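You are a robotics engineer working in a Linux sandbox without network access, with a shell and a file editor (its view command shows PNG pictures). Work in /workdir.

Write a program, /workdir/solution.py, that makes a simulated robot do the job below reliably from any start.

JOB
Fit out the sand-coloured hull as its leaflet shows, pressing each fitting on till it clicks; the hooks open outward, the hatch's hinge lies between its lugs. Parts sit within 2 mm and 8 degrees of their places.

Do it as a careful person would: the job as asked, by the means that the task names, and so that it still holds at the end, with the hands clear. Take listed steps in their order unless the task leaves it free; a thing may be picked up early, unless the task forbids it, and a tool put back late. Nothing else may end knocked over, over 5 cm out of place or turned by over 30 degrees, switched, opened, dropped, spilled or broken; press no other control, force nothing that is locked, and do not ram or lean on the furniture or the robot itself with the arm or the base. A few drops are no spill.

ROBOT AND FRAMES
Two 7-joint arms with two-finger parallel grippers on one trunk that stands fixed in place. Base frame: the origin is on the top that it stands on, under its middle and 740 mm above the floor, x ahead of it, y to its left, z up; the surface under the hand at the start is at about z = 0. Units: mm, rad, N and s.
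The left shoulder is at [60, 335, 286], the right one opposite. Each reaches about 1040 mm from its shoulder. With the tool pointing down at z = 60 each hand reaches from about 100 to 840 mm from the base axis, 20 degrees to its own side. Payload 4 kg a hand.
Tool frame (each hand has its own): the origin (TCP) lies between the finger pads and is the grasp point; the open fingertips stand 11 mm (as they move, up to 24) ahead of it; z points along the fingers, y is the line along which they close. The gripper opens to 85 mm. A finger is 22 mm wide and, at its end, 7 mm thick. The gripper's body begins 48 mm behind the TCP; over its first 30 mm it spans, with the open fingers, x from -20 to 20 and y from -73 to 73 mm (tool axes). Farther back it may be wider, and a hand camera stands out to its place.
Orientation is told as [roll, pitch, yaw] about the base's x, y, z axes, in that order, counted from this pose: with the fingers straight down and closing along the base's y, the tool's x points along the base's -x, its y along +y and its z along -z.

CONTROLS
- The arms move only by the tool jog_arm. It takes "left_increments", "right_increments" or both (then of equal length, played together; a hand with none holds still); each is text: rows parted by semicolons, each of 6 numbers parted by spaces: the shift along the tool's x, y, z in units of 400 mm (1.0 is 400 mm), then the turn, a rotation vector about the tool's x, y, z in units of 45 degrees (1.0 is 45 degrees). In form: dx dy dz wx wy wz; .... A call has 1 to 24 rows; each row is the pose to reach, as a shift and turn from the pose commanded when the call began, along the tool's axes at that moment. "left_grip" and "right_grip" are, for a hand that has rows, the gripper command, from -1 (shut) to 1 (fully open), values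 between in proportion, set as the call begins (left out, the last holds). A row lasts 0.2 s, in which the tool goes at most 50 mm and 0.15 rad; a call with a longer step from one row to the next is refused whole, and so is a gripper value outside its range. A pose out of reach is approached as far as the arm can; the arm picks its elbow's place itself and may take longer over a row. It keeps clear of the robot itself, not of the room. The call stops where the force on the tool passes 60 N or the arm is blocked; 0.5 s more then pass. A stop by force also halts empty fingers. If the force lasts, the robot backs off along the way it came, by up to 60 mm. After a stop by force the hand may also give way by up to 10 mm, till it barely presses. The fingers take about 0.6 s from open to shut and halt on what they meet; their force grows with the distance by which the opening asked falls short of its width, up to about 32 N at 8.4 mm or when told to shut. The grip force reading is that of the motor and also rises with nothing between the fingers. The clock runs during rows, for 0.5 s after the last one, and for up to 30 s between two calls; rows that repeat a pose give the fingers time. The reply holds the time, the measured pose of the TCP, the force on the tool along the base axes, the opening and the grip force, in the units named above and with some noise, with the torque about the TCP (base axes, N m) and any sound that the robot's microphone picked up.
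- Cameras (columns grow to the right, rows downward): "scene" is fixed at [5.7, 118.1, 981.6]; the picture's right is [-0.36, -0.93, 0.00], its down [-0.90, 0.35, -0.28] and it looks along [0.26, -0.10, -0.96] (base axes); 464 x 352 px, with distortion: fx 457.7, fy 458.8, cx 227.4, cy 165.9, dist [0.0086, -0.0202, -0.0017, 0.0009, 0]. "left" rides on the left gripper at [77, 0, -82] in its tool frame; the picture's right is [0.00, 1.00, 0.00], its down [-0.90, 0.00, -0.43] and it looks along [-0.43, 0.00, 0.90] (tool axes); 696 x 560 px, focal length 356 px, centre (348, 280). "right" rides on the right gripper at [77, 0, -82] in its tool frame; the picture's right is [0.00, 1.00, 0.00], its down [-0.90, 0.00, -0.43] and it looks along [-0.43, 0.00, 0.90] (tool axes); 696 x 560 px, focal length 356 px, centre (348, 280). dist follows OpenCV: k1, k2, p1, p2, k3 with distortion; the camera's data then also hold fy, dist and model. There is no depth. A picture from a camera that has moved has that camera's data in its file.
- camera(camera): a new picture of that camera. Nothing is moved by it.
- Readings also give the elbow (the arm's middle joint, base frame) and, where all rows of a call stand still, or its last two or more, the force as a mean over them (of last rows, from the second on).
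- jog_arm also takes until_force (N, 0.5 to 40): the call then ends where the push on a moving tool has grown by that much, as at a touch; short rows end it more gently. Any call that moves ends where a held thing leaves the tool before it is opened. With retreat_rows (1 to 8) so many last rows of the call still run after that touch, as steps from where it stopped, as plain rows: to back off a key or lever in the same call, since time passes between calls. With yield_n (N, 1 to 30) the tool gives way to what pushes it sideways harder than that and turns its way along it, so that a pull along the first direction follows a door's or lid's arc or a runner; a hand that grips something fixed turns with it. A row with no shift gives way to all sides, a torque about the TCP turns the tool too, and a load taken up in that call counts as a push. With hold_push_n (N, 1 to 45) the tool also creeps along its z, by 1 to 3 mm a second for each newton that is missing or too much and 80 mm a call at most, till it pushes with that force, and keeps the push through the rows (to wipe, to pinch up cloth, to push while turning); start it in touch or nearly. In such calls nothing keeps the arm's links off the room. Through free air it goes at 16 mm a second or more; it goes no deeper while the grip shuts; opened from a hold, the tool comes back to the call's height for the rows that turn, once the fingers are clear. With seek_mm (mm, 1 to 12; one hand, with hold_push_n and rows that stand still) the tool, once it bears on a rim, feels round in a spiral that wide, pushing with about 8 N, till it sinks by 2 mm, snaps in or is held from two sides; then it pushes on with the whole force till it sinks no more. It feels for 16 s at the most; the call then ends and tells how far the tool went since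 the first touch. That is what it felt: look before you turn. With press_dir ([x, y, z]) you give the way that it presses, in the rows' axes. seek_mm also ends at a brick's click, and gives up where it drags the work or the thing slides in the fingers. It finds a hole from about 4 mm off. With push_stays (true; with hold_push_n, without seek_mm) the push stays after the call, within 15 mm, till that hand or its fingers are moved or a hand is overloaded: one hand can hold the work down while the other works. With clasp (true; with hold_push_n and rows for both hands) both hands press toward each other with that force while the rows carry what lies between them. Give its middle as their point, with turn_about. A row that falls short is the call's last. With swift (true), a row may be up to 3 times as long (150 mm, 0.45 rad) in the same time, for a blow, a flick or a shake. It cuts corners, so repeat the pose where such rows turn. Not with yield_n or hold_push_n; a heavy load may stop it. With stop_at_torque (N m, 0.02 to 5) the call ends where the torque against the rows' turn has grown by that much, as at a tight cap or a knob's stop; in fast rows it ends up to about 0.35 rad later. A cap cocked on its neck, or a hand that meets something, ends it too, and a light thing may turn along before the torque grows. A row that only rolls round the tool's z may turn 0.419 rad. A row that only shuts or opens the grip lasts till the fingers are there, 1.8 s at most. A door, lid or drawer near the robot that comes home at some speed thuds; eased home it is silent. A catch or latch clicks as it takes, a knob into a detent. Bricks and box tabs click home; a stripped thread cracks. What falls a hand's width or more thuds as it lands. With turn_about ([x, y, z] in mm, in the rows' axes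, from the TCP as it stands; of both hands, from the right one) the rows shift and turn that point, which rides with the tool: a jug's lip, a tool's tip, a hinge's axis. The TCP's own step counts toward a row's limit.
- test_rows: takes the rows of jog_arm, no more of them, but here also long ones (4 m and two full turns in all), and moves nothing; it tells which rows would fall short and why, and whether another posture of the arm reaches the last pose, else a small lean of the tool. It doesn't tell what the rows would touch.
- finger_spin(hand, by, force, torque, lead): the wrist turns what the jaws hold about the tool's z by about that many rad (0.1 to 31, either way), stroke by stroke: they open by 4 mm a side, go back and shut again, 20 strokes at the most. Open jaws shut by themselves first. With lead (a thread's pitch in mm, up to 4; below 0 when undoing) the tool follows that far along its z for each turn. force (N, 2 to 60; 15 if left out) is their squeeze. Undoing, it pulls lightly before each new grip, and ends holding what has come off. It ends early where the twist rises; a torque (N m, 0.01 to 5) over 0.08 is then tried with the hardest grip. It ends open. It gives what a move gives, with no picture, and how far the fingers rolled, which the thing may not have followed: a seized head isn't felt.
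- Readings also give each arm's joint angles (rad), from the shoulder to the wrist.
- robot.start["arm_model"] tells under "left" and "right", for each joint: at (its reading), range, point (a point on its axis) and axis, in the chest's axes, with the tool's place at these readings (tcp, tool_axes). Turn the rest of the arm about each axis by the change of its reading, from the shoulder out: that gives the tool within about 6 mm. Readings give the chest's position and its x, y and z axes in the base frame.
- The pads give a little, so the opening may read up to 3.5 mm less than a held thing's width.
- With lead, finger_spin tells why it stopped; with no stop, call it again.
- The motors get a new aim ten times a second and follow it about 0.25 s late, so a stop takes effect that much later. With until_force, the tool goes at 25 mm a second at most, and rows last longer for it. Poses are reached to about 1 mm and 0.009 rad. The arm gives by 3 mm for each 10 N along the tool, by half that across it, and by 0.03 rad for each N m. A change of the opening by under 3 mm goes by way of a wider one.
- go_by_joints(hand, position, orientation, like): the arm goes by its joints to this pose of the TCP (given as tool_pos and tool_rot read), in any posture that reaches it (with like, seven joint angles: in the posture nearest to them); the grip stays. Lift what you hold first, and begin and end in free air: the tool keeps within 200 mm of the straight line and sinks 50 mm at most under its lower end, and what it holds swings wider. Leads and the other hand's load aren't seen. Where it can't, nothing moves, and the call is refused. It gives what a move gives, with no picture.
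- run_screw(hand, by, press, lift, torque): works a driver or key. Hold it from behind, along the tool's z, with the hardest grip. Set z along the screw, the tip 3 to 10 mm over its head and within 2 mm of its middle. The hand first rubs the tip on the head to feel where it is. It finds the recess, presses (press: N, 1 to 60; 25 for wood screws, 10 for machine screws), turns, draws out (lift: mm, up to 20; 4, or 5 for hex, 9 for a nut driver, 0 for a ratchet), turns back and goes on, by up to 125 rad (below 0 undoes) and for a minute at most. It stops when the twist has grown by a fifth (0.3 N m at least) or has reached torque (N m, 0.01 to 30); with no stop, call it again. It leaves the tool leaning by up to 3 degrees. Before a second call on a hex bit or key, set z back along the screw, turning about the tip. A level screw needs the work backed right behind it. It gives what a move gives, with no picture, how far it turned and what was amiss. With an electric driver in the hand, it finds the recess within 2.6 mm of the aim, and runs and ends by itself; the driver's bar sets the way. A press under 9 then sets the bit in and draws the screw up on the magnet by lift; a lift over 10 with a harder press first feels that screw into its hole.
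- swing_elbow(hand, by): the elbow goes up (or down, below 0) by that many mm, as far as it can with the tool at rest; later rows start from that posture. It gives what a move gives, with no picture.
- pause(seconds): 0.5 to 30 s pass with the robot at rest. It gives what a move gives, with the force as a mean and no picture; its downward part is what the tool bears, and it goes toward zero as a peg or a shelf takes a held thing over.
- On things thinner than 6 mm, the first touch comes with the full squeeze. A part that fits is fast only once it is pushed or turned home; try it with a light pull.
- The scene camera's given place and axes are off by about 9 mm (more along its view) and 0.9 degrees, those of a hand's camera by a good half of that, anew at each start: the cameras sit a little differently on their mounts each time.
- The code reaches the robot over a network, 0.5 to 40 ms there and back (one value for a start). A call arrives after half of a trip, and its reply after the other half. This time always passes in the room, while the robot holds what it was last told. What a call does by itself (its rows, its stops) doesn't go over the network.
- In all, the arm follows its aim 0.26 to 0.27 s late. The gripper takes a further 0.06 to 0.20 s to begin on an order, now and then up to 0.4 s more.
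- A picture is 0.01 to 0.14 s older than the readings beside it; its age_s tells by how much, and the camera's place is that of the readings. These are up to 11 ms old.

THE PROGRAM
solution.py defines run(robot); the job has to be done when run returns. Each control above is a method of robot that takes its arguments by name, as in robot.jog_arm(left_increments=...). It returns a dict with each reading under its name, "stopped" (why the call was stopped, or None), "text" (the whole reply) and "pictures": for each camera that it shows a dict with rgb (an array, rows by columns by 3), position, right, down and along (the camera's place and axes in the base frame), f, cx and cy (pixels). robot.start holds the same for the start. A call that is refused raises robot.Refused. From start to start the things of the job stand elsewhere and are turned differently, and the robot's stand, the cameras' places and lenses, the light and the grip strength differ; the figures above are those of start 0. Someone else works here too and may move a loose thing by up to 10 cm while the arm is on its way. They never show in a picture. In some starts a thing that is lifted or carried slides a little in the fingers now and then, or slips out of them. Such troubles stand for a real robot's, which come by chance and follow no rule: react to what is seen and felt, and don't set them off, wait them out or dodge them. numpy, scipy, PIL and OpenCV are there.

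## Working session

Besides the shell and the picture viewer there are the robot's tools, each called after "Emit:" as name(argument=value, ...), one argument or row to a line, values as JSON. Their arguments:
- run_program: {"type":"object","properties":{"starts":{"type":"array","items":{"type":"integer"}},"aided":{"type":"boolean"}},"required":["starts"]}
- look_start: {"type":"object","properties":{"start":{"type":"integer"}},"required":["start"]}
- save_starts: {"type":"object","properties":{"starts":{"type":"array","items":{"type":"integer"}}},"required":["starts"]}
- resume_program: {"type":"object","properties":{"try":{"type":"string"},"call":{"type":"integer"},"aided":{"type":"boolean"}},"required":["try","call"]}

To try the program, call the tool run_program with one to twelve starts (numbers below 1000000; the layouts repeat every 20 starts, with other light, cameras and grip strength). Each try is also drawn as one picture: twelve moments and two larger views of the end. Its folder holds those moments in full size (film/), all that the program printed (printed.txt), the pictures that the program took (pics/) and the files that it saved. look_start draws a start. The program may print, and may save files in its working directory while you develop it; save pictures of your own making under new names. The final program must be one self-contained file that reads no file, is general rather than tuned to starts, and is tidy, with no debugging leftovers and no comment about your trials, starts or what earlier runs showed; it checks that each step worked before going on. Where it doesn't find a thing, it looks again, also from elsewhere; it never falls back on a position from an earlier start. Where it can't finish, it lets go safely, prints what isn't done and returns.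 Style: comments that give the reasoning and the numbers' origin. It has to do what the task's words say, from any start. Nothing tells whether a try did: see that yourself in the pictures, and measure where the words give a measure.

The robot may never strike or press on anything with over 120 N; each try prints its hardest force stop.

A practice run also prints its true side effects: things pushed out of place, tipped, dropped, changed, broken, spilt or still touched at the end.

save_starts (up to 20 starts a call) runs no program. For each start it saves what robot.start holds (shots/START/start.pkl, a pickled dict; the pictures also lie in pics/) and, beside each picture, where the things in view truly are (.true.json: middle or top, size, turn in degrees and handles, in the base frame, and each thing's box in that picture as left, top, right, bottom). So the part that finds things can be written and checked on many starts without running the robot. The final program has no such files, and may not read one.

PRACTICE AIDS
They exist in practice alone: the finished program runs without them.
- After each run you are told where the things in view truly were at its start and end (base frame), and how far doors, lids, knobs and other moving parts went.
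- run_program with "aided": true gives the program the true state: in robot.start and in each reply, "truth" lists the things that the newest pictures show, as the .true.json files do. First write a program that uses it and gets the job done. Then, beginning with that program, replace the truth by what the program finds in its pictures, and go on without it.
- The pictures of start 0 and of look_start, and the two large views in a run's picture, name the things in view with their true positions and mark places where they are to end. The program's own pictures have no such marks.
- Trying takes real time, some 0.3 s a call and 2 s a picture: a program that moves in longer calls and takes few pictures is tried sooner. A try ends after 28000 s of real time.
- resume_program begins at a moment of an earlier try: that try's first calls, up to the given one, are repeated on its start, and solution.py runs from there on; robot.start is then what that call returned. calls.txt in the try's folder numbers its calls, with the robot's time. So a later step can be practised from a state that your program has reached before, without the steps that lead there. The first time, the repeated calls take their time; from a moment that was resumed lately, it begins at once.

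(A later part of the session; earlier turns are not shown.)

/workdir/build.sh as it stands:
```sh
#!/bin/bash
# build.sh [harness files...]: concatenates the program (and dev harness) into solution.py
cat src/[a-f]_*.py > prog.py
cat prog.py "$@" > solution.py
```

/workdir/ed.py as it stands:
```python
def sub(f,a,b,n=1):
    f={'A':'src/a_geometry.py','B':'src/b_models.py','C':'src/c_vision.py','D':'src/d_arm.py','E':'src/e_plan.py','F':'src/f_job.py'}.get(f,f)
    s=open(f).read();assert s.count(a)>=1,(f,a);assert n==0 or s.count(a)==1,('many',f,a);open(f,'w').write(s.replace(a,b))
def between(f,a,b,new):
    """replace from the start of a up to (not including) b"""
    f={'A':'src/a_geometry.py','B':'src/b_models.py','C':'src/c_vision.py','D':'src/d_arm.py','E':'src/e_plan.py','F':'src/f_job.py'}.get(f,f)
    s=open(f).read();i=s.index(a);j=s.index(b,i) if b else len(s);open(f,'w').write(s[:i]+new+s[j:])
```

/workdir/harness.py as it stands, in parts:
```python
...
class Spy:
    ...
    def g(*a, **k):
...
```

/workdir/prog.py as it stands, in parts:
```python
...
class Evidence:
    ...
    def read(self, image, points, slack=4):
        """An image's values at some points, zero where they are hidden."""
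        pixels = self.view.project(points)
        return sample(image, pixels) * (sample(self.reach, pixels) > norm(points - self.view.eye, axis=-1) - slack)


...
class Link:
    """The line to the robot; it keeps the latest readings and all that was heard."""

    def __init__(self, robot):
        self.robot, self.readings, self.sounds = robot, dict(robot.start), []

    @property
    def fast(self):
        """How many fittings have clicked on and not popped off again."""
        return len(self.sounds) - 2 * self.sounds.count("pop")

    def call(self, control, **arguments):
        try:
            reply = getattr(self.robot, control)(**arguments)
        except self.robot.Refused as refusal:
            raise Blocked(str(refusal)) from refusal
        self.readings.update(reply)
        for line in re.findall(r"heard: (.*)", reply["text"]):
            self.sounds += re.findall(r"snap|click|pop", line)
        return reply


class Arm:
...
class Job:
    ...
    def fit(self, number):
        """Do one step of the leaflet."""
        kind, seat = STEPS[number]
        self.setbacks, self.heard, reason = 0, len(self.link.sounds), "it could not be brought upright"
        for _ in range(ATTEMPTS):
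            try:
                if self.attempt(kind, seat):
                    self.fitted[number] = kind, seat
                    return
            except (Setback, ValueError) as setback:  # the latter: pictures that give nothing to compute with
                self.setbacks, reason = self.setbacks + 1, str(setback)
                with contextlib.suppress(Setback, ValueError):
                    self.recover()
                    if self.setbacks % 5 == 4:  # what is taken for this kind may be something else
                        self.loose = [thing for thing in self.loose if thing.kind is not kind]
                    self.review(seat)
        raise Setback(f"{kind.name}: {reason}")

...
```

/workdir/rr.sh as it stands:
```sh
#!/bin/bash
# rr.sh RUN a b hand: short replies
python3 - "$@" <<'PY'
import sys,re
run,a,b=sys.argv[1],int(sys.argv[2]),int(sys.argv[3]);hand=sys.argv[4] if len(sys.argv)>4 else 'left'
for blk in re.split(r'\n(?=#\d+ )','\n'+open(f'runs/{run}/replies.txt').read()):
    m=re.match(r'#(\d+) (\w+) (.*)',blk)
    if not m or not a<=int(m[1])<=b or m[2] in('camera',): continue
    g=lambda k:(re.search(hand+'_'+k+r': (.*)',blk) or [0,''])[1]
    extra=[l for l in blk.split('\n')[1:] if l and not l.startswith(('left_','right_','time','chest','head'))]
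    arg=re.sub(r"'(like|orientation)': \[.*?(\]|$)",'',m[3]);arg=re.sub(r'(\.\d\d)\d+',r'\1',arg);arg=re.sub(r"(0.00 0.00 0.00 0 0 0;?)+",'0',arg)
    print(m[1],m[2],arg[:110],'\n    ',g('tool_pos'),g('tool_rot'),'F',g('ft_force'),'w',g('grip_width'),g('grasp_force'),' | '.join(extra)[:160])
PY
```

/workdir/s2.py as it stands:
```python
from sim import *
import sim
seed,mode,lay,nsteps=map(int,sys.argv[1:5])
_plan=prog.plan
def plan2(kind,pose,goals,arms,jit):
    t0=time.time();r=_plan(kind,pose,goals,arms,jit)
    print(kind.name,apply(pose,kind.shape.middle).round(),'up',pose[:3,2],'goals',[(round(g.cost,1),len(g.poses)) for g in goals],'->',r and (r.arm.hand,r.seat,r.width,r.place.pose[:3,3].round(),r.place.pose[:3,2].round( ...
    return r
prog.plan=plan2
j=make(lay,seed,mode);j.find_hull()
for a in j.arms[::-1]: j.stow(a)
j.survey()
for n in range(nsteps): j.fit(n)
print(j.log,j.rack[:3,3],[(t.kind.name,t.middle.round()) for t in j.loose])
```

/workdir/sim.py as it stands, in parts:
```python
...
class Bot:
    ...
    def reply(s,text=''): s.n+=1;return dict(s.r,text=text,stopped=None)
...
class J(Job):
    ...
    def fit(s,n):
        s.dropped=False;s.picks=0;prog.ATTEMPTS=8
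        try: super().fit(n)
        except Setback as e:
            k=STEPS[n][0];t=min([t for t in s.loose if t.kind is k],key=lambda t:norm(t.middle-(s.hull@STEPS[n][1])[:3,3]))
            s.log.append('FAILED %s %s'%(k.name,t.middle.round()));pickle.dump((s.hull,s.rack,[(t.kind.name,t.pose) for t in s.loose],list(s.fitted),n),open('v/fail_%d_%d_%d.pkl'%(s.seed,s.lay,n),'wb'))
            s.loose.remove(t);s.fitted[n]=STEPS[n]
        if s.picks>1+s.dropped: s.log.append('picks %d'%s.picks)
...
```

```bash
cd /workdir && python3 - <<'EOF'
s=open('s2.py').read().replace("for n in range(nsteps): j.fit(n)","try:\n    for n in range(nsteps): j.fit(n)\nexcept ValueError: pass").replace("'goals',[(round(g.cost,1),len(g.poses)) for g in goals],","")
open('s2.py','w').write(s)
EOF
(python3 sim.py 6 2 $(seq 4 2 19) > v/sim_a.txt 2>&1 &); python3 s2.py 6 2 2 10 | tail -9 | cut -c1-900
```

```text
tow hook [415. -98.  19.] up [0. 0. 1.] -> ('right', True, np.int64(8), array([431., -45.,  24.]), array([0., 0., 1.])) 0s
tow hook [260. 159.  27.] up [0. 0. 1.] -> ('right', True, np.int64(8), array([399., -45.,  24.]), array([0., 0., 1.])) 0s
mud flap [272. 233.  27.] up [0. 0. 1.] -> ('right', True, np.float64(22.0), array([467., -47.,  16.]), array([0., 0., 1.])) 1s
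mud flap [332.  45.  18.] up [0. 0. 1.] -> ('right', True, np.float64(22.0), array([467., -47.,  16.]), array([0., 0., 1.])) 2s
mud flap [278. 269.  27.] up [0. 0. 1.] -> ('right', True, np.float64(22.0), array([363., -47.,  16.]), array([0., 0., 1.])) 1s
mud flap [284. 304.  27.] up [0. 0. 1.] -> ('right', True, np.float64(22.0), array([467., 268.,  16.]), array([0., 0., 1.])) 2s
mud flap [321. 236.   2.] up [-0.5   0.87  0.  ] -> None 1s
mud flap [291. 340.  27.] up [0. 0. 1.] -> ('right', True, np.float64(22.0), array([467., 268.,  16.]), array([0., 0., 1.])) 1s
['[armour plate z0 at [307. 116.]]', '[spare wheel z-0 at [366. 333.]]', 'picks 3', '[stowage box z0 at [306.  27.]]', 'picks 3', '[tow hook z1 at [415. -98.]]', '[mud flap z1 at [332.  45.]]', '[mud flap z0 at [321. 236.]]', ' flap:it is not to be found', ' flap:it is not to be found', ' flap:it is not to be found', ' flap:it is not to be found', ' flap:it is not to be found', ' flap:it is not to be found', ' flap:it is not to be found', ' flap:it is not to be found'] [275. 251.   0.] []
```

```bash
cd /workdir && grep -h "heard" runs/02*/replies.txt | sort | uniq -c; cat > e9.py <<'EOF'
from ed import *
sub('D','''            self.sounds += re.findall(r"snap|click|pop", line)
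''','''            self.sounds += re.findall(r"snap|click|pop", line)
        for mishap in re.findall(r"the [\\w ]+ leant on .*|heard: .*(?:pop|thud|crack).*", reply["text"]):
            print(f"Note: {mishap}")
''')
sub('D','''    """The line to the robot; it keeps the latest readings and all that was heard."""''','''    """The line to the robot; it keeps the latest readings and all that was heard, and reports mishaps."""''')
sub('F','''                self.setbacks, reason = self.setbacks + 1, str(setback)
''','''                self.setbacks, reason = self.setbacks + 1, str(setback)
                print(f"Note: {kind.name}: {reason}")
''')
EOF
python3 e9.py; sleep 300; cat v/sim_a.txt | sed 's/\[[^]]*\]\]//g' | cut -c1-170; ./build.sh harness.py; python3 -c "import solution"
```

```text
     43 heard: pop
    338 heard: snap
      4 heard: thud
4 10 35s 346 ['r', 'l']  |  | picks 3 |  | picks 3
6 10 31s 421 ['r', 'l']  | picks 4 |  | picks 3 |  |  |  | picks 3
8 10 24s 363 ['r', 'l']  |  | picks 3 |  | picks 3 | 
10 10 70s 534 ['l', 'r']  | picks 3 |  | picks 3 |  | picks 3 |  | picks 3 |  | picks 4 | 
12 10 32s 414 ['r', 'l']  |  | picks 4 |  | picks 3 | 
14 10 26s 347 ['l']  | picks 3 |  | 
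Traceback (most recent call last):
  File "/workdir/sim.py", line 81, in fit
    try: super().fit(n)
         ~~~~~~~~~~~^^^
  File "/workdir/prog.py", line 1847, in fit
    raise Setback(f"{kind.name}: {reason}")
prog.Setback: tow hook: it is not to be found

During handling of the above exception, another exception occurred:

Traceback (most recent call last):
  File "/workdir/sim.py", line 97, in <module>
    try: j.work()
         ~~~~~~^^
  File "/workdir/prog.py", line 1873, in work
    self.fit(number)
    ~~~~~~~~^^^^^^^^
  File "/workdir/sim.py", line 83, in fit
    k=STEPS[n][0];t=min([t for t in s.loose if t.kind is k],key=lambda t:norm(t.middle-(s.hull@STEPS[n][1])[:3,3]))
                    ~~~^^^^^^^^^^^^^^^^^^^^^^^^^^^^^^^^^^^^^^^^^^^^^^^^^^^^^^^^^^^^^^^^^^^^^^^^^^^^^^^^^^^^^^^^^^^^
ValueError: min() iterable argument is empty
```

```bash
cd /workdir && python3 s2.py 6 2 16 6 | tail -9 | cut -c1-700
```

```text
Note: tow hook: it is not to be found
Note: tow hook: it is not to be found
Note: tow hook: it is not to be found
Note: tow hook: it is not to be found
Note: tow hook: it is not to be found
Note: tow hook: it is not to be found
Note: tow hook: it is not to be found
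Note: tow hook: it is not to be found
['[armour plate z0 at [212.  -9.]]', 'picks 4', '[hatch cover z0 at [149. -17.]]', 'picks 3', '[tow hook z-0 at [225. -37.]]', ' hook:it is not to be found', ' hook:it is not to be found', ' hook:it is not to be found', ' hook:it is not to be found', ' hook:it is not to be found', ' hook:it is not to be found', ' hook:it is not to be found', ' hook:it is not to be found'] [154. 132.   0.] [('mud flap', array([149., 115.,  27.])), ('mud flap', array([159., 149.,  27.])), ('mud flap', array([168., 184.,  27.])), ('mud flap', array([177., 219.,  27.]))]
```

Emit:
run_program(
  starts=[217,316,301,305,311,319],
  aided=true,
)

```text
start 217: the program ran to its end; ended at 1006 s after 546 calls; force stops 0; side effects: none; picture: runs/030_start217/film.png
truly, at the start (base frame, mm): large mud flap middle [288.0, 253.0, 27.0], turned -90.0 degrees; large mud flap middle [288.0, 217.0, 27.0], turned -90.0 degrees; large mud flap middle [288.0, 181.0, 27.0], turned -90.0 degrees; large mud flap middle [289.0, 145.0, 27.0], turned -90.0 degrees; large tow hook middle [231.0, 40.0, 19.0], turned 88.0 degrees; large tow hook middle [310.0, 96.0, 24.0], turned 66.0 degrees; large spare wheel middle [149.0, -165.0, 7.0], turned -4.0 degrees; large armour plate middle [271.0, -120.0, 5.0], turned -155.0 degrees; large hatch cover middle [202.0, -35.0, 6.0], turned -179.0 degrees; large stowage box middle [201.0, 198.0, 11.0], turned -39.0 degrees; leaflet middle [612.0, -15.0, 133.0], turned -89.0 degrees; large sand-coloured hull middle [415.0, 65.0, 36.0], turned -90.0 degrees; toothed drive wheel middle [481.0, -268.0, 10.0], turned -90.0 degrees; road wheel middle [409.0, -268.0, 10.0], turned -90.0 degrees; fittings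 rack middle [289.0, 163.0, 8.0], turned -90.0 degrees; road wheel middle [337.0, -268.0, 10.0], turned -90.0 degrees
truly, at the end (base frame, mm): large mud flap middle [363.0, 217.0, 35.0], turned -90.0 degrees; large mud flap middle [467.0, 217.0, 35.0], turned -90.0 degrees; large mud flap middle [364.0, -97.0, 35.0], turned -90.0 degrees; large mud flap middle [468.0, -97.0, 35.0], turned -90.0 degrees; large tow hook middle [400.0, -98.0, 43.0], turned -90.0 degrees; large tow hook middle [432.0, -98.0, 43.0], turned -90.0 degrees; large spare wheel middle [416.0, -60.0, 59.0], turned -63.0 degrees; large armour plate middle [416.0, 40.0, 57.0], turned -90.0 degrees; large hatch cover middle [415.0, 127.0, 58.0], turned -90.0 degrees; large stowage box middle [415.0, 222.0, 41.0], turned 90.0 degrees
Note: heard: pop
All ten fittings have clicked on and sit in their places.

start 316: the program ran to its end; ended at 889 s after 484 calls; force stops 0; side effects: none; picture: runs/030_start316/film.png
truly, at the start (base frame, mm): large mud flap middle [177.0, 219.0, 27.0], turned -105.0 degrees; large mud flap middle [168.0, 184.0, 27.0], turned -105.0 degrees; large mud flap middle [158.0, 149.0, 27.0], turned -105.0 degrees; large mud flap middle [149.0, 115.0, 27.0], turned -105.0 degrees; large tow hook middle [183.0, -11.0, 19.0], turned -106.0 degrees; large tow hook middle [129.0, 42.0, 26.0], turned -105.0 degrees; large spare wheel middle [342.0, 325.0, 7.0], turned 17.0 degrees; large armour plate middle [199.0, -167.0, 5.0], turned -62.0 degrees; large hatch cover middle [114.0, -30.0, 6.0], turned 0.0 degrees; large stowage box middle [308.0, -186.0, 11.0], turned 27.0 degrees; leaflet middle [514.0, 14.0, 133.0], turned -88.0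 degrees; large sand-coloured hull middle [315.0, 65.0, 36.0], turned -90.0 degrees; fittings rack middle [154.0, 132.0, 8.0], turned -105.0 degrees; toothed drive wheel middle [381.0, -268.0, 10.0], turned -90.0 degrees
truly, at the end (base frame, mm): large mud flap middle [368.0, 216.0, 35.0], turned -91.0 degrees; large mud flap middle [264.0, 217.0, 35.0], turned -91.0 degrees; large mud flap middle [262.0, -97.0, 35.0], turned -90.0 degrees; large mud flap middle [366.0, -98.0, 35.0], turned -90.0 degrees; large tow hook middle [331.0, -99.0, 43.0], turned -90.0 degrees; large tow hook middle [299.0, -99.0, 43.0], turned -90.0 degrees; large spare wheel middle [315.0, -60.0, 59.0], turned 15.0 degrees; large armour plate middle [315.0, 40.0, 57.0], turned -90.0 degrees; large hatch cover middle [315.0, 127.0, 58.0], turned -91.0 degrees; large stowage box middle [316.0, 222.0, 41.0], turned 90.0 degrees
Note: heard: pop
All ten fittings have clicked on and sit in their places.

start 301: the program ran to its end; ended at 1126 s after 644 calls; force stops 0; side effects: none; picture: runs/030_start301/film.png
truly, at the start (base frame, mm): large mud flap middle [297.0, 349.0, 27.0], turned -91.0 degrees; large mud flap middle [296.0, 313.0, 27.0], turned -91.0 degrees; large mud flap middle [295.0, 277.0, 27.0], turned -91.0 degrees; large mud flap middle [295.0, 241.0, 27.0], turned -91.0 degrees; large tow hook middle [294.0, 202.0, 26.0], turned -91.0 degrees; large tow hook middle [302.0, 99.0, 19.0], turned 76.0 degrees; large spare wheel middle [233.0, 100.0, 7.0], turned -26.0 degrees; large armour plate middle [242.0, -69.0, 5.0], turned 102.0 degrees; large hatch cover middle [210.0, 219.0, 6.0], turned 172.0 degrees; large stowage box middle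 [272.0, 19.0, 11.0], turned 97.0 degrees; large sand-coloured hull middle [415.0, 115.0, 36.0], turned -90.0 degrees; leaflet middle [608.0, 89.0, 133.0], turned -92.0 degrees; fittings rack middle [295.0, 259.0, 8.0], turned -91.0 degrees; road wheel middle [337.0, -218.0, 10.0], turned -90.0 degrees; road wheel middle [409.0, -218.0, 10.0], turned -90.0 degrees; road wheel middle [265.0, -218.0, 10.0], turned -90.0 degrees
truly, at the end (base frame, mm): large mud flap middle [363.0, 266.0, 35.0], turned -90.0 degrees; large mud flap middle [467.0, 267.0, 35.0], turned -90.0 degrees; large mud flap middle [364.0, -48.0, 35.0], turned -90.0 degrees; large mud flap middle [468.0, -47.0, 35.0], turned -90.0 degrees; large tow hook middle [400.0, -49.0, 43.0], turned -90.0 degrees; large tow hook middle [432.0, -49.0, 43.0], turned -90.0 degrees; large spare wheel middle [416.0, -11.0, 59.0], turned -54.0 degrees; large armour plate middle [415.0, 89.0, 57.0], turned 90.0 degrees; large hatch cover middle [415.0, 176.0, 58.0], turned -90.0 degrees; large stowage box middle [415.0, 271.0, 41.0], turned 90.0 degrees
Note: stowage box: it is no longer where it was
Note: mud flap: it does not sit on its place
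All ten fittings have clicked on and sit in their places.

start 305: the program ran to its end; ended at 1412 s after 747 calls; force stops 0; side effects: none; picture: runs/030_start305/film.png
truly, at the start (base frame, mm): large mud flap middle [255.0, 323.0, 27.0], turned -86.0 degrees; large mud flap middle [257.0, 287.0, 27.0], turned -86.0 degrees; large mud flap middle [260.0, 251.0, 27.0], turned -86.0 degrees; large mud flap middle [263.0, 215.0, 27.0], turned -86.0 degrees; large tow hook middle [278.0, 78.0, 19.0], turned 88.0 degrees; large tow hook middle [302.0, 140.0, 13.0], turned 6.0 degrees; large spare wheel middle [160.0, 227.0, 7.0], turned -22.0 degrees; large armour plate middle [172.0, -50.0, 5.0], turned 25.0 degrees; large hatch cover middle [289.0, -109.0, 6.0], turned -123.0 degrees; large stowage box middle [251.0, -40.0, 11.0], turned -92.0 degrees; large sand-coloured hull middle [415.0, 65.0, 36.0], turned -90.0 degrees; leaflet middle [618.0, 69.0, 133.0], turned -95.0 degrees; fittings rack middle [261.0, 233.0, 8.0], turned -86.0 degrees; road wheel middle [409.0, -268.0, 10.0], turned -90.0 degrees; road wheel middle [337.0, -268.0, 10.0], turned -90.0 degrees; toothed drive wheel middle [481.0, -268.0, 10.0], turned -90.0 degrees
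truly, at the end (base frame, mm): large mud flap middle [363.0, 217.0, 35.0], turned -89.0 degrees; large mud flap middle [467.0, 217.0, 35.0], turned -90.0 degrees; large mud flap middle [364.0, -97.0, 35.0], turned -90.0 degrees; large mud flap middle [468.0, -97.0, 35.0], turned -89.0 degrees; large tow hook middle [432.0, -99.0, 43.0], turned -89.0 degrees; large tow hook middle [400.0, -99.0, 43.0], turned -90.0 degrees; large spare wheel middle [416.0, -60.0, 59.0], turned -99.0 degrees; large armour plate middle [415.0, 40.0, 57.0], turned 90.0 degrees; large hatch cover middle [415.0, 127.0, 58.0], turned -90.0 degrees; large stowage box middle [415.0, 222.0, 41.0], turned -89.0 degrees
Note: tow hook: it slipped out of the fingers
Note: heard: thud
Note: tow hook: it slipped out of the fingers
Note: heard: pop
All ten fittings have clicked on and sit in their places.

start 311: the program ran to its end; ended at 1128 s after 647 calls; force stops 0; side effects: none; picture: runs/030_start311/film.png
truly, at the start (base frame, mm): large mud flap middle [290.0, 319.0, 27.0], turned -92.0 degrees; large mud flap middle [288.0, 283.0, 27.0], turned -92.0 degrees; large mud flap middle [287.0, 247.0, 27.0], turned -92.0 degrees; large mud flap middle [286.0, 211.0, 27.0], turned -92.0 degrees; large tow hook middle [238.0, 66.0, 19.0], turned 38.0 degrees; large tow hook middle [238.0, 133.0, 5.0], turned 117.0 degrees; large spare wheel middle [216.0, -11.0, 7.0], turned 40.0 degrees; large armour plate middle [289.0, -122.0, 5.0], turned -35.0 degrees; large hatch cover middle [161.0, 61.0, 6.0], turned -24.0 degrees; large stowage box middle [202.0, -86.0, 11.0], turned 44.0 degrees; large sand-coloured hull middle [415.0, 65.0, 36.0], turned -90.0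 degrees; fittings rack middle [286.0, 229.0, 8.0], turned -92.0 degrees; leaflet middle [617.0, 107.0, 133.0], turned -84.0 degrees; road wheel middle [409.0, -268.0, 10.0], turned -90.0 degrees; road wheel middle [337.0, -268.0, 10.0], turned -90.0 degrees; toothed drive wheel middle [481.0, -268.0, 10.0], turned -90.0 degrees
truly, at the end (base frame, mm): large mud flap middle [363.0, 218.0, 35.0], turned -90.0 degrees; large mud flap middle [467.0, 217.0, 35.0], turned -90.0 degrees; large mud flap middle [363.0, -96.0, 35.0], turned -91.0 degrees; large mud flap middle [467.0, -97.0, 35.0], turned -90.0 degrees; large tow hook middle [431.0, -98.0, 43.0], turned -91.0 degrees; large tow hook middle [399.0, -98.0, 43.0], turned -89.0 degrees; large spare wheel middle [415.0, -60.0, 59.0], turned 39.0 degrees; large armour plate middle [415.0, 40.0, 57.0], turned -90.0 degrees; large hatch cover middle [415.0, 127.0, 58.0], turned -90.0 degrees; large stowage box middle [415.0, 222.0, 41.0], turned 90.0 degrees
Note: tow hook: it slipped out of the fingers
Note: heard: pop
All ten fittings have clicked on and sit in their places.

start 319: the program ran to its end; ended at 921 s after 528 calls; force stops 0; side effects: none; picture: runs/030_start319/film.png
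truly, at the start (base frame, mm): large mud flap middle [276.0, 295.0, 27.0], turned -109.0 degrees; large mud flap middle [265.0, 261.0, 27.0], turned -109.0 degrees; large mud flap middle [253.0, 227.0, 27.0], turned -109.0 degrees; large mud flap middle [241.0, 193.0, 27.0], turned -109.0 degrees; large tow hook middle [228.0, 156.0, 26.0], turned -109.0 degrees; large tow hook middle [228.0, 7.0, 19.0], turned 15.0 degrees; large spare wheel middle [300.0, -26.0, 7.0], turned 134.0 degrees; large armour plate middle [75.0, -206.0, 5.0], turned 159.0 degrees; large hatch cover middle [132.0, -113.0, 6.0], turned -61.0 degrees; large stowage box middle [294.0, -140.0, 11.0], turned 64.0 degrees; large sand-coloured hull middle [415.0, 65.0, 36.0], turned -90.0 degrees; fittings rack middle [247.0, 210.0, 8.0], turned -109.0 degrees; leaflet middle [633.0, 125.0, 133.0], turned -88.0 degrees; road wheel middle [409.0, -268.0, 10.0], turned -90.0 degrees; road wheel middle [337.0, -268.0, 10.0], turned -90.0 degrees; toothed drive wheel middle [481.0, -268.0, 10.0], turned -90.0 degrees
truly, at the end (base frame, mm): large mud flap middle [468.0, 217.0, 35.0], turned -91.0 degrees; large mud flap middle [364.0, 217.0, 35.0], turned -90.0 degrees; large mud flap middle [363.0, -97.0, 35.0], turned 89.0 degrees; large mud flap middle [467.0, -97.0, 35.0], turned -91.0 degrees; large tow hook middle [399.0, -99.0, 43.0], turned -90.0 degrees; large tow hook middle [431.0, -99.0, 43.0], turned -90.0 degrees; large spare wheel middle [415.0, -60.0, 59.0], turned 146.0 degrees; large armour plate middle [415.0, 40.0, 57.0], turned 90.0 degrees; large hatch cover middle [416.0, 127.0, 58.0], turned -90.0 degrees; large stowage box middle [416.0, 222.0, 41.0], turned 89.0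 degrees
Note: armour plate: it found no way there; nothing moved
All ten fittings have clicked on and sit in their places.
```

```bash
cd /workdir; grep -h "hardest press" runs/030*/replies.txt | sort | uniq -c; for r in runs/030*; do echo $r; grep "END\|XX\|!!\|PRESS\|SEARCH\|pop\|DOWN\|DRAG\|leant\|sits False\|thud" $r/trace.txt | cut -c1-210; done; grep -h "hardest\|stops so far" runs/030_start305/replies.txt | head -4
```

```text
runs/030_start217
[225]    PRESS stowage box
[476]    >> jog_arm heard: pop
[477]    PRESS mud flap
[484]    sits False [90] m 0.61 a 0.72 mud flap [0.36 0.49 0.68] err [0.7 0.4 0.3] yaw -90/-90 tilt 1/0
[546] END real 1597 sim 1006.3 ['snap', 'snap', 'snap', 'snap', 'snap', 'snap', 'snap', 'snap', 'snap', 'pop', 'snap', 'snap'] {'go_by_joints': 800, 'pause': 130, 'camera': 137, 'jog_arm': 396}
runs/030_start301
[189] XX attempt Setback it is no longer where it was
[200]    SEARCH stowage box [272.31  18.59  11.31]
[491]    PRESS mud flap
[501]    sits False [97] m 0.16 a 0.47 mud flap [0.86 3.26 2.97] err [  4.4 -33.9  28.1] yaw -90/90 tilt 3/113
[508]    sits False [98, 99] m 0.13 a 0.42 mud flap [1.91 0.25 2.13] err [  5.5 -33.6  25.1] yaw -90/90 tilt 2/113
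[508] XX attempt Setback it does not sit on its place
[526] plan 0.9s left DOWN [208.9   9.3   2.2] z[ 0.87 -0.5   0.  ] x[-0.  0.  1.] w 22.0 tip [ 2.2  0.  21.7] tilt 6/20 cam [ 0.8 -0.5  0.3] spare 14 8 cost 0.15 0.25 q3 0.0 0.0
[562] plan 0.6s left DOWN [225.    0.   -0.2] z[0. 0. 1.] x[-0. -1.  0.] w 22.0 tip [ 4.9  0.  22.7] tilt 40/50 cam [-0.  -0.6 -0.8] spare 14 8 cost 0.57 0.07 q3 -0.35 0.0
[644] END real 1505 sim 1125.9 ['snap', 'snap', 'snap', 'snap', 'snap', 'snap', 'snap', 'snap', 'snap', 'snap'] {'go_by_joints': 822, 'pause': 138, 'camera': 154, 'jog_arm': 299}
runs/030_start305
[250]    PRESS stowage box
[282] XX attempt Dropped it slipped out of the fingers
[293]    SEARCH tow hook [ 362.97 -165.92   18.07]
[354] plan 0.2s left DOWN [200.5 -16.4   6.7] z[0.5  0.87 0.  ] x[-0. -0.  1.] w 8 tip [-1.6  0.  29.6] tilt 8/10 cam [-0.5 -0.9 -0.2] spare 14 8 cost 0.03 0.07 q3 0.0 0.0
[403]    >> go_by_joints heard: thud
[403] XX attempt Dropped it slipped out of the fingers
[414]    SEARCH tow hook [ 266.33 -162.26  121.86]
[432] plan 0.6s left DOWN [201.1 -63.3   6.6] z[-0.5   0.86 -0.07] x[0.87 0.5  0.  ] w 21 tip [ 4.   2.6 31. ] tilt 6/6 cam [ 0.5 -0.9 -0.1] spare 14 8 cost 0.22 0.24 q3 0.0 0.0
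[467] plan 0.7s left DOWN [191.1 -33.9   6.6] z[ 0.    1.   -0.07] x[1. 0. 0.] w 21 tip [ 4.   2.5 24.5] tilt 4/4 cam [ 0.  -1.   0.1] spare 14 8 cost 0.15 0.18 q3 0.0 0.0
[497] plan 0.5s right DOWN [213.4 -16.9   0. ] z[0. 0. 1.] x[-0.87  0.5   0.  ] w 21 tip [ 4.  -3.2 18.5] tilt 44/50 cam [-0.3 -0.6  0.8] spare 14 8 cost 0.20 0.21 q3 0.0 -0.7
[601]    >> jog_arm heard: pop
[602]    PRESS mud flap
[747] END real 1903 sim 1411.6 ['snap', 'snap', 'snap', 'snap', 'snap', 'snap', 'snap', 'pop', 'snap', 'snap', 'snap', 'snap'] {'go_by_joints': 1088, 'pause': 164, 'camera': 184, 'jog_arm': 353}
runs/030_start311
[246] plan 1.9s left DOWN [191.1 -33.9   6.6] z[ 0.    1.   -0.07] x[1. 0. 0.] w 21 tip [ 4.   2.5 27.5] tilt 4/4 cam [ 0.  -1.   0.1] spare 14 8 cost 0.17 0.19 q3 0.0 0.0
[277] plan 0.9s right DOWN [206.6  -1.9   0. ] z[0. 0. 1.] x[0.87 0.5  0.  ] w 21 tip [ 4.  -3.2 18.5] tilt 44/50 cam [-0.3  0.6  0.8] spare 14 8 cost 0.21 0.29 q3 0.0 -1.1
[343] XX attempt Dropped it slipped out of the fingers
[355]    SEARCH tow hook [256.67 -25.23  18.72]
[373] plan 0.4s right DOWN [225.  -34.    6.7] z[0. 1. 0.] x[-0. -0.  1.] w 8 tip [-4.   0.  26.4] tilt 0/0 cam [0. 1. 0.] spare 14 8 cost 0.08 0.10 q3 0.0 0.0
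[448]    PRESS tow hook
[497]    >> jog_arm heard: pop
[499]    PRESS mud flap
[647] END real 1672 sim 1127.7 ['snap', 'snap', 'snap', 'snap', 'snap', 'snap', 'snap', 'pop', 'snap', 'snap', 'snap', 'snap'] {'go_by_joints': 893, 'pause': 151, 'camera': 154, 'jog_arm': 365}
runs/030_start316
[176]    sits False [36] m 0.41 a 0.97 spare wheel [ 0.37 -1.9   2.95] err [ 0.2  0.2 -3.1] yaw -90/15 tilt 3/0
[417]    >> jog_arm heard: pop
[418]    PRESS mud flap
[484] END real 1244 sim 889.2 ['snap', 'snap', 'snap', 'snap', 'snap', 'snap', 'snap', 'snap', 'snap', 'pop', 'snap', 'snap'] {'go_by_joints': 692, 'pause': 109, 'camera': 115, 'jog_arm': 255}
runs/030_start319
[67] !! refused go_by_joints it found no way there; nothing moved {'hand': 'left', 'position': [74.4, -205.7, 259.6], 'like': [0.9871438284808995, 0.8478899883157456, -1.265, 1.219611304187321, 0.79302435996958
[67] XX attempt Blocked it found no way there; nothing moved
[527] END real 1331 sim 921.0 ['snap', 'snap', 'snap', 'snap', 'snap', 'snap', 'snap', 'snap', 'snap', 'snap'] {'go_by_joints': 740, 'pause': 121, 'camera': 125, 'jog_arm': 266}
```

```bash
cd /workdir && sed -n '/^\[4[5-9][0-9]\]/,/^\[526\]/p' runs/030_start301/trace.txt | cut -c1-200 | head -50; ./rr.sh 030_start301 478 492 left | cut -c1-260; ./rr.sh 030_start301 478 492 right | cut -c1-260 | head -3
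```

```text
[452]    sits True [89] m 0.86 a 0.97 mud flap [0.14 0.11 0.45] err [-0.5 -0.1 -0.2] yaw -90/-90 tilt 0/0
[452]    -> True
[452] == attempt mud flap [-52.  152.6  16. ] setbacks 0 t 766.9
[462] study [90, 91, 92] 0.7s hull [415.17 114.16   0.17] 0.09 rack [295.1 259.3] n 1
[462]     + mud flap [296.6 350.   27.1] err [-0.4  1.   0.1] yaw 91/-91 tilt 2/0
[462] plan 2.4s left seat w 22.0 tip [ 7.2  0.  20.1] tilt 22/20 cam [-0.   0.9  0.3] spare 14 8 cost 0.00 0.07 q3 0.0 0.0
[466]    pickview 93 m 0.81 a 0.97
[473]    measure 94 w 21.8 m 0.56 a 0.95 [ 2.71  0.33  0.77 -0.39  6.37 -0.05] err [-0.2  0.3  0.3] yaw 90/-91 tilt 8/0 hull [0. 0.]
[479]    measure 95 w 21.8 m 0.54 a 0.89 [ 0.61  0.33  5.22 -0.25  3.01 -0.24] err [ 0.3  1.8 -4.1] yaw 90/-91 tilt 3/8 hull [ 0.01 -0.01]
[483]    push 6 {} foot [-51.11 153.19  17.71] F [-0.7  0.6  5.5]
[484]    push 14 {} foot [-50.62 153.39  17.41] F [-0.8  1.6 13.1]
[486]    measure 96 w 21.8 m 0.37 a 0.97 [-0.81  0.27  0.23 -0.26 -0.84  0.02] err [ 0.9  1.1 -5.1] yaw 90/-91 tilt 1/11 hull [ 0.54 -0.06]
[491]    PRESS mud flap
[495]    push 6 {} foot None F [-0.9 -0.2 -0.6]
[498]    push 12 {} foot None F [1.1 5.  9.8]
[501]    sits False [97] m 0.16 a 0.47 mud flap [0.86 3.26 2.97] err [  4.4 -33.9  28.1] yaw -90/90 tilt 3/113
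[508]    sits False [98, 99] m 0.13 a 0.42 mud flap [1.91 0.25 2.13] err [  5.5 -33.6  25.1] yaw -90/90 tilt 2/113
[508] XX attempt Setback it does not sit on its place
[517] study [100, 101, 102] 1.0s hull [415.31 113.87   0.17] 0.05 rack [295.  259.4] n 1
[517]     + mud flap [359.8 301.6  10.7] err [-0.2  0.6  0.7] yaw 90/90 tilt 114/113
[517]    reviewed [ 0.39 -0.64  0.    0.    0.    0.08]
[517] == attempt mud flap [-52.  152.6  16. ] setbacks 1 t 891.8
[526] study [103, 104, 105] 1.2s hull [415.1  113.97   0.17] 0.04 rack [295.2 259.6] n 1
478 pause {'seconds': 0.5} 
     [363.1, 268.1, 75.8] [-0.007, 0.234, -1.567] F [-0.7, -0.1, -0.3] w 21.8 39.3 
480 go_by_joints {'hand': 'left', 'position': [363.41, 268.53, 73.18], , } 
     [363.1, 268.9, 73.4] [-0.014, 0.185, -1.574] F [-0.6, -0.4, -0.7] w 21.8 39.5 
481 go_by_joints {'hand': 'left', 'position': [363.41, 268.53, 73.18], , } 
     [363.4, 268.7, 73.5] [-0.014, 0.187, -1.574] F [-0.3, 0.0, 0.3] w 21.8 39.5 
482 go_by_joints {'hand': 'left', 'position': [363.41, 268.53, 73.18], , } 
     [363.3, 268.7, 73.4] [-0.014, 0.187, -1.574] F [0.2, -0.2, 0.1] w 21.8 39.4 
483 jog_arm {'left_increments': '00.00 0 
     [364.2, 269.0, 65.4] [-0.012, 0.187, -1.572] F [-0.7, 0.6, 5.5] w 21.8 39.5 left joints allow a turn about the tool's z of: [6.283, -2.443]
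484 jog_arm {'left_increments': '00.00 0 
     [364.5, 269.2, 65.1] [-0.008, 0.187, -1.571] F [-0.8, 1.6, 13.1] w 21.8 39.2 left joints allow a turn about the tool's z of: [6.283, -2.443]
485 pause {'seconds': 0.5} 
     [364.5, 269.2, 65.1] [-0.008, 0.187, -1.571] F [-0.2, 2.6, 13.2] w 21.8 39.4 
487 jog_arm {'left_increments': '0.00 -0.00 -0.00 0 0 0;0.00 -0.00 -0.00 0 0 0;0.00 -0.00 -0.00 0 0 0;0.00 -0.00 -0.00 0 0 
     [364.4, 269.2, 65.2] [-0.01, 0.187, -1.572] F [0.1, 1.7, 8.5] w 21.8 39.4 left joints allow a turn about the tool's z of: [6.283, -2.443]
488 jog_arm {'left_increments': '0.00 -0.00 -0.00 0 0 0;0.00 -0.00 -0.00 0 0 0;0.00 -0.00 -0.00 0 0 0;0.00 -0.00 -0.00 0 0 
     [363.8, 268.8, 65.5] [-0.013, 0.187, -1.573] F [0.6, 0.0, 3.5] w 21.8 39.1 left joints allow a turn about the tool's z of: [6.283, -2.443]
489 jog_arm {'left_increments': '0.00 -0.00 -0.00 0 0 0;0.00 -0.00 -0.00 0 0 0;0.00 -0.00 -0.00 0 0 0;0.00 -0.00 -0.00 0 0 
     [362.8, 267.7, 65.7] [-0.014, 0.185, -1.574] F [-0.7, 0.1, 1.6] w 21.8 39.1 left joints allow a turn about the tool's z of: [6.283, -2.443]
490 jog_arm {'left_increments': '0', 'left_grip': -0.29} 
     [362.8, 267.7, 65.7] [-0.014, 0.185, -1.574] F [0.2, -0.2, 0.5] w 29.4 0.1 left joints allow a turn about the tool's z of: [6.283, -2.443]
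491 go_by_joints {'hand': 'left', 'position': [363.20, 262.18, 95.18], , } 
     [362.9, 261.9, 95.3] [-0.012, 0.185, -1.574] F [-0.7, 0.1, 0.1] w 29.4 0.0 
492 jog_arm {'left_increments': '0', 'left_grip': -1.0} 
     [363.2, 261.9, 95.4] [-0.012, 0.185, -1.574] F [0.7, -0.7, 0.5] w 0.0 32.3 left joints allow a turn about the tool's z of: [6.283, -2.618]
478 pause {'seconds': 0.5} 
     [586.7, -266.4, 667.1] [0.81, -0.544, -0.997] F [-0.5, -0.2, -0.6] w 85.1 0.0 
480 go_by_joints {'hand': 'left', 'position': [363.41, 268.53, 73.18], , } 
```

```bash
cd /workdir; ls; cat build.sh; wc -l src/*; awk 'length>120' src/*.py | head
```

```text
ba.py
bench.py
build.sh
d1.py
d2.py
d3.py
d4.py
d5.py
d6.py
dev.py
dims.py
e1.py
e2.py
e3.py
e4.py
e5.py
e6.py
e7.py
e8.py
e9.py
ed.py
eng.py
force.py
harness.py
hullfit.py
jj.sh
kin.py
lean.py
lean2.py
lean3.py
lib0.py
m1.py
m2.py
mkprobe.py
mkres.py
mont.py
only_survey.py
ortho.py
p1.py
p2.py
pics
probe1.py
prog.py
prog_new.py
q1.py
q2.py
q3.py
q4.py
q5.py
q6.py
q7.py
resume.py
rr.sh
runs
s2.py
s3.py
s4.py
shots
sim.py
solution.py
src
src_bak_0310
st1.py
st2.py
st3.py
start0
t1.py
t2.py
t3.py
t4.py
t5.py
t6.py
t7.py
t8.py
t9.py
trace.txt
v
views.pkl
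#!/bin/bash
# build.sh [harness files...]: concatenates the program (and dev harness) into solution.py
cat src/[a-f]_*.py > prog.py
cat prog.py "$@" > solution.py
  193 src/a_geometry.py
  192 src/b_models.py
  434 src/c_vision.py
  292 src/d_arm.py
  151 src/e_plan.py
  635 src/f_job.py
 1897 total
```

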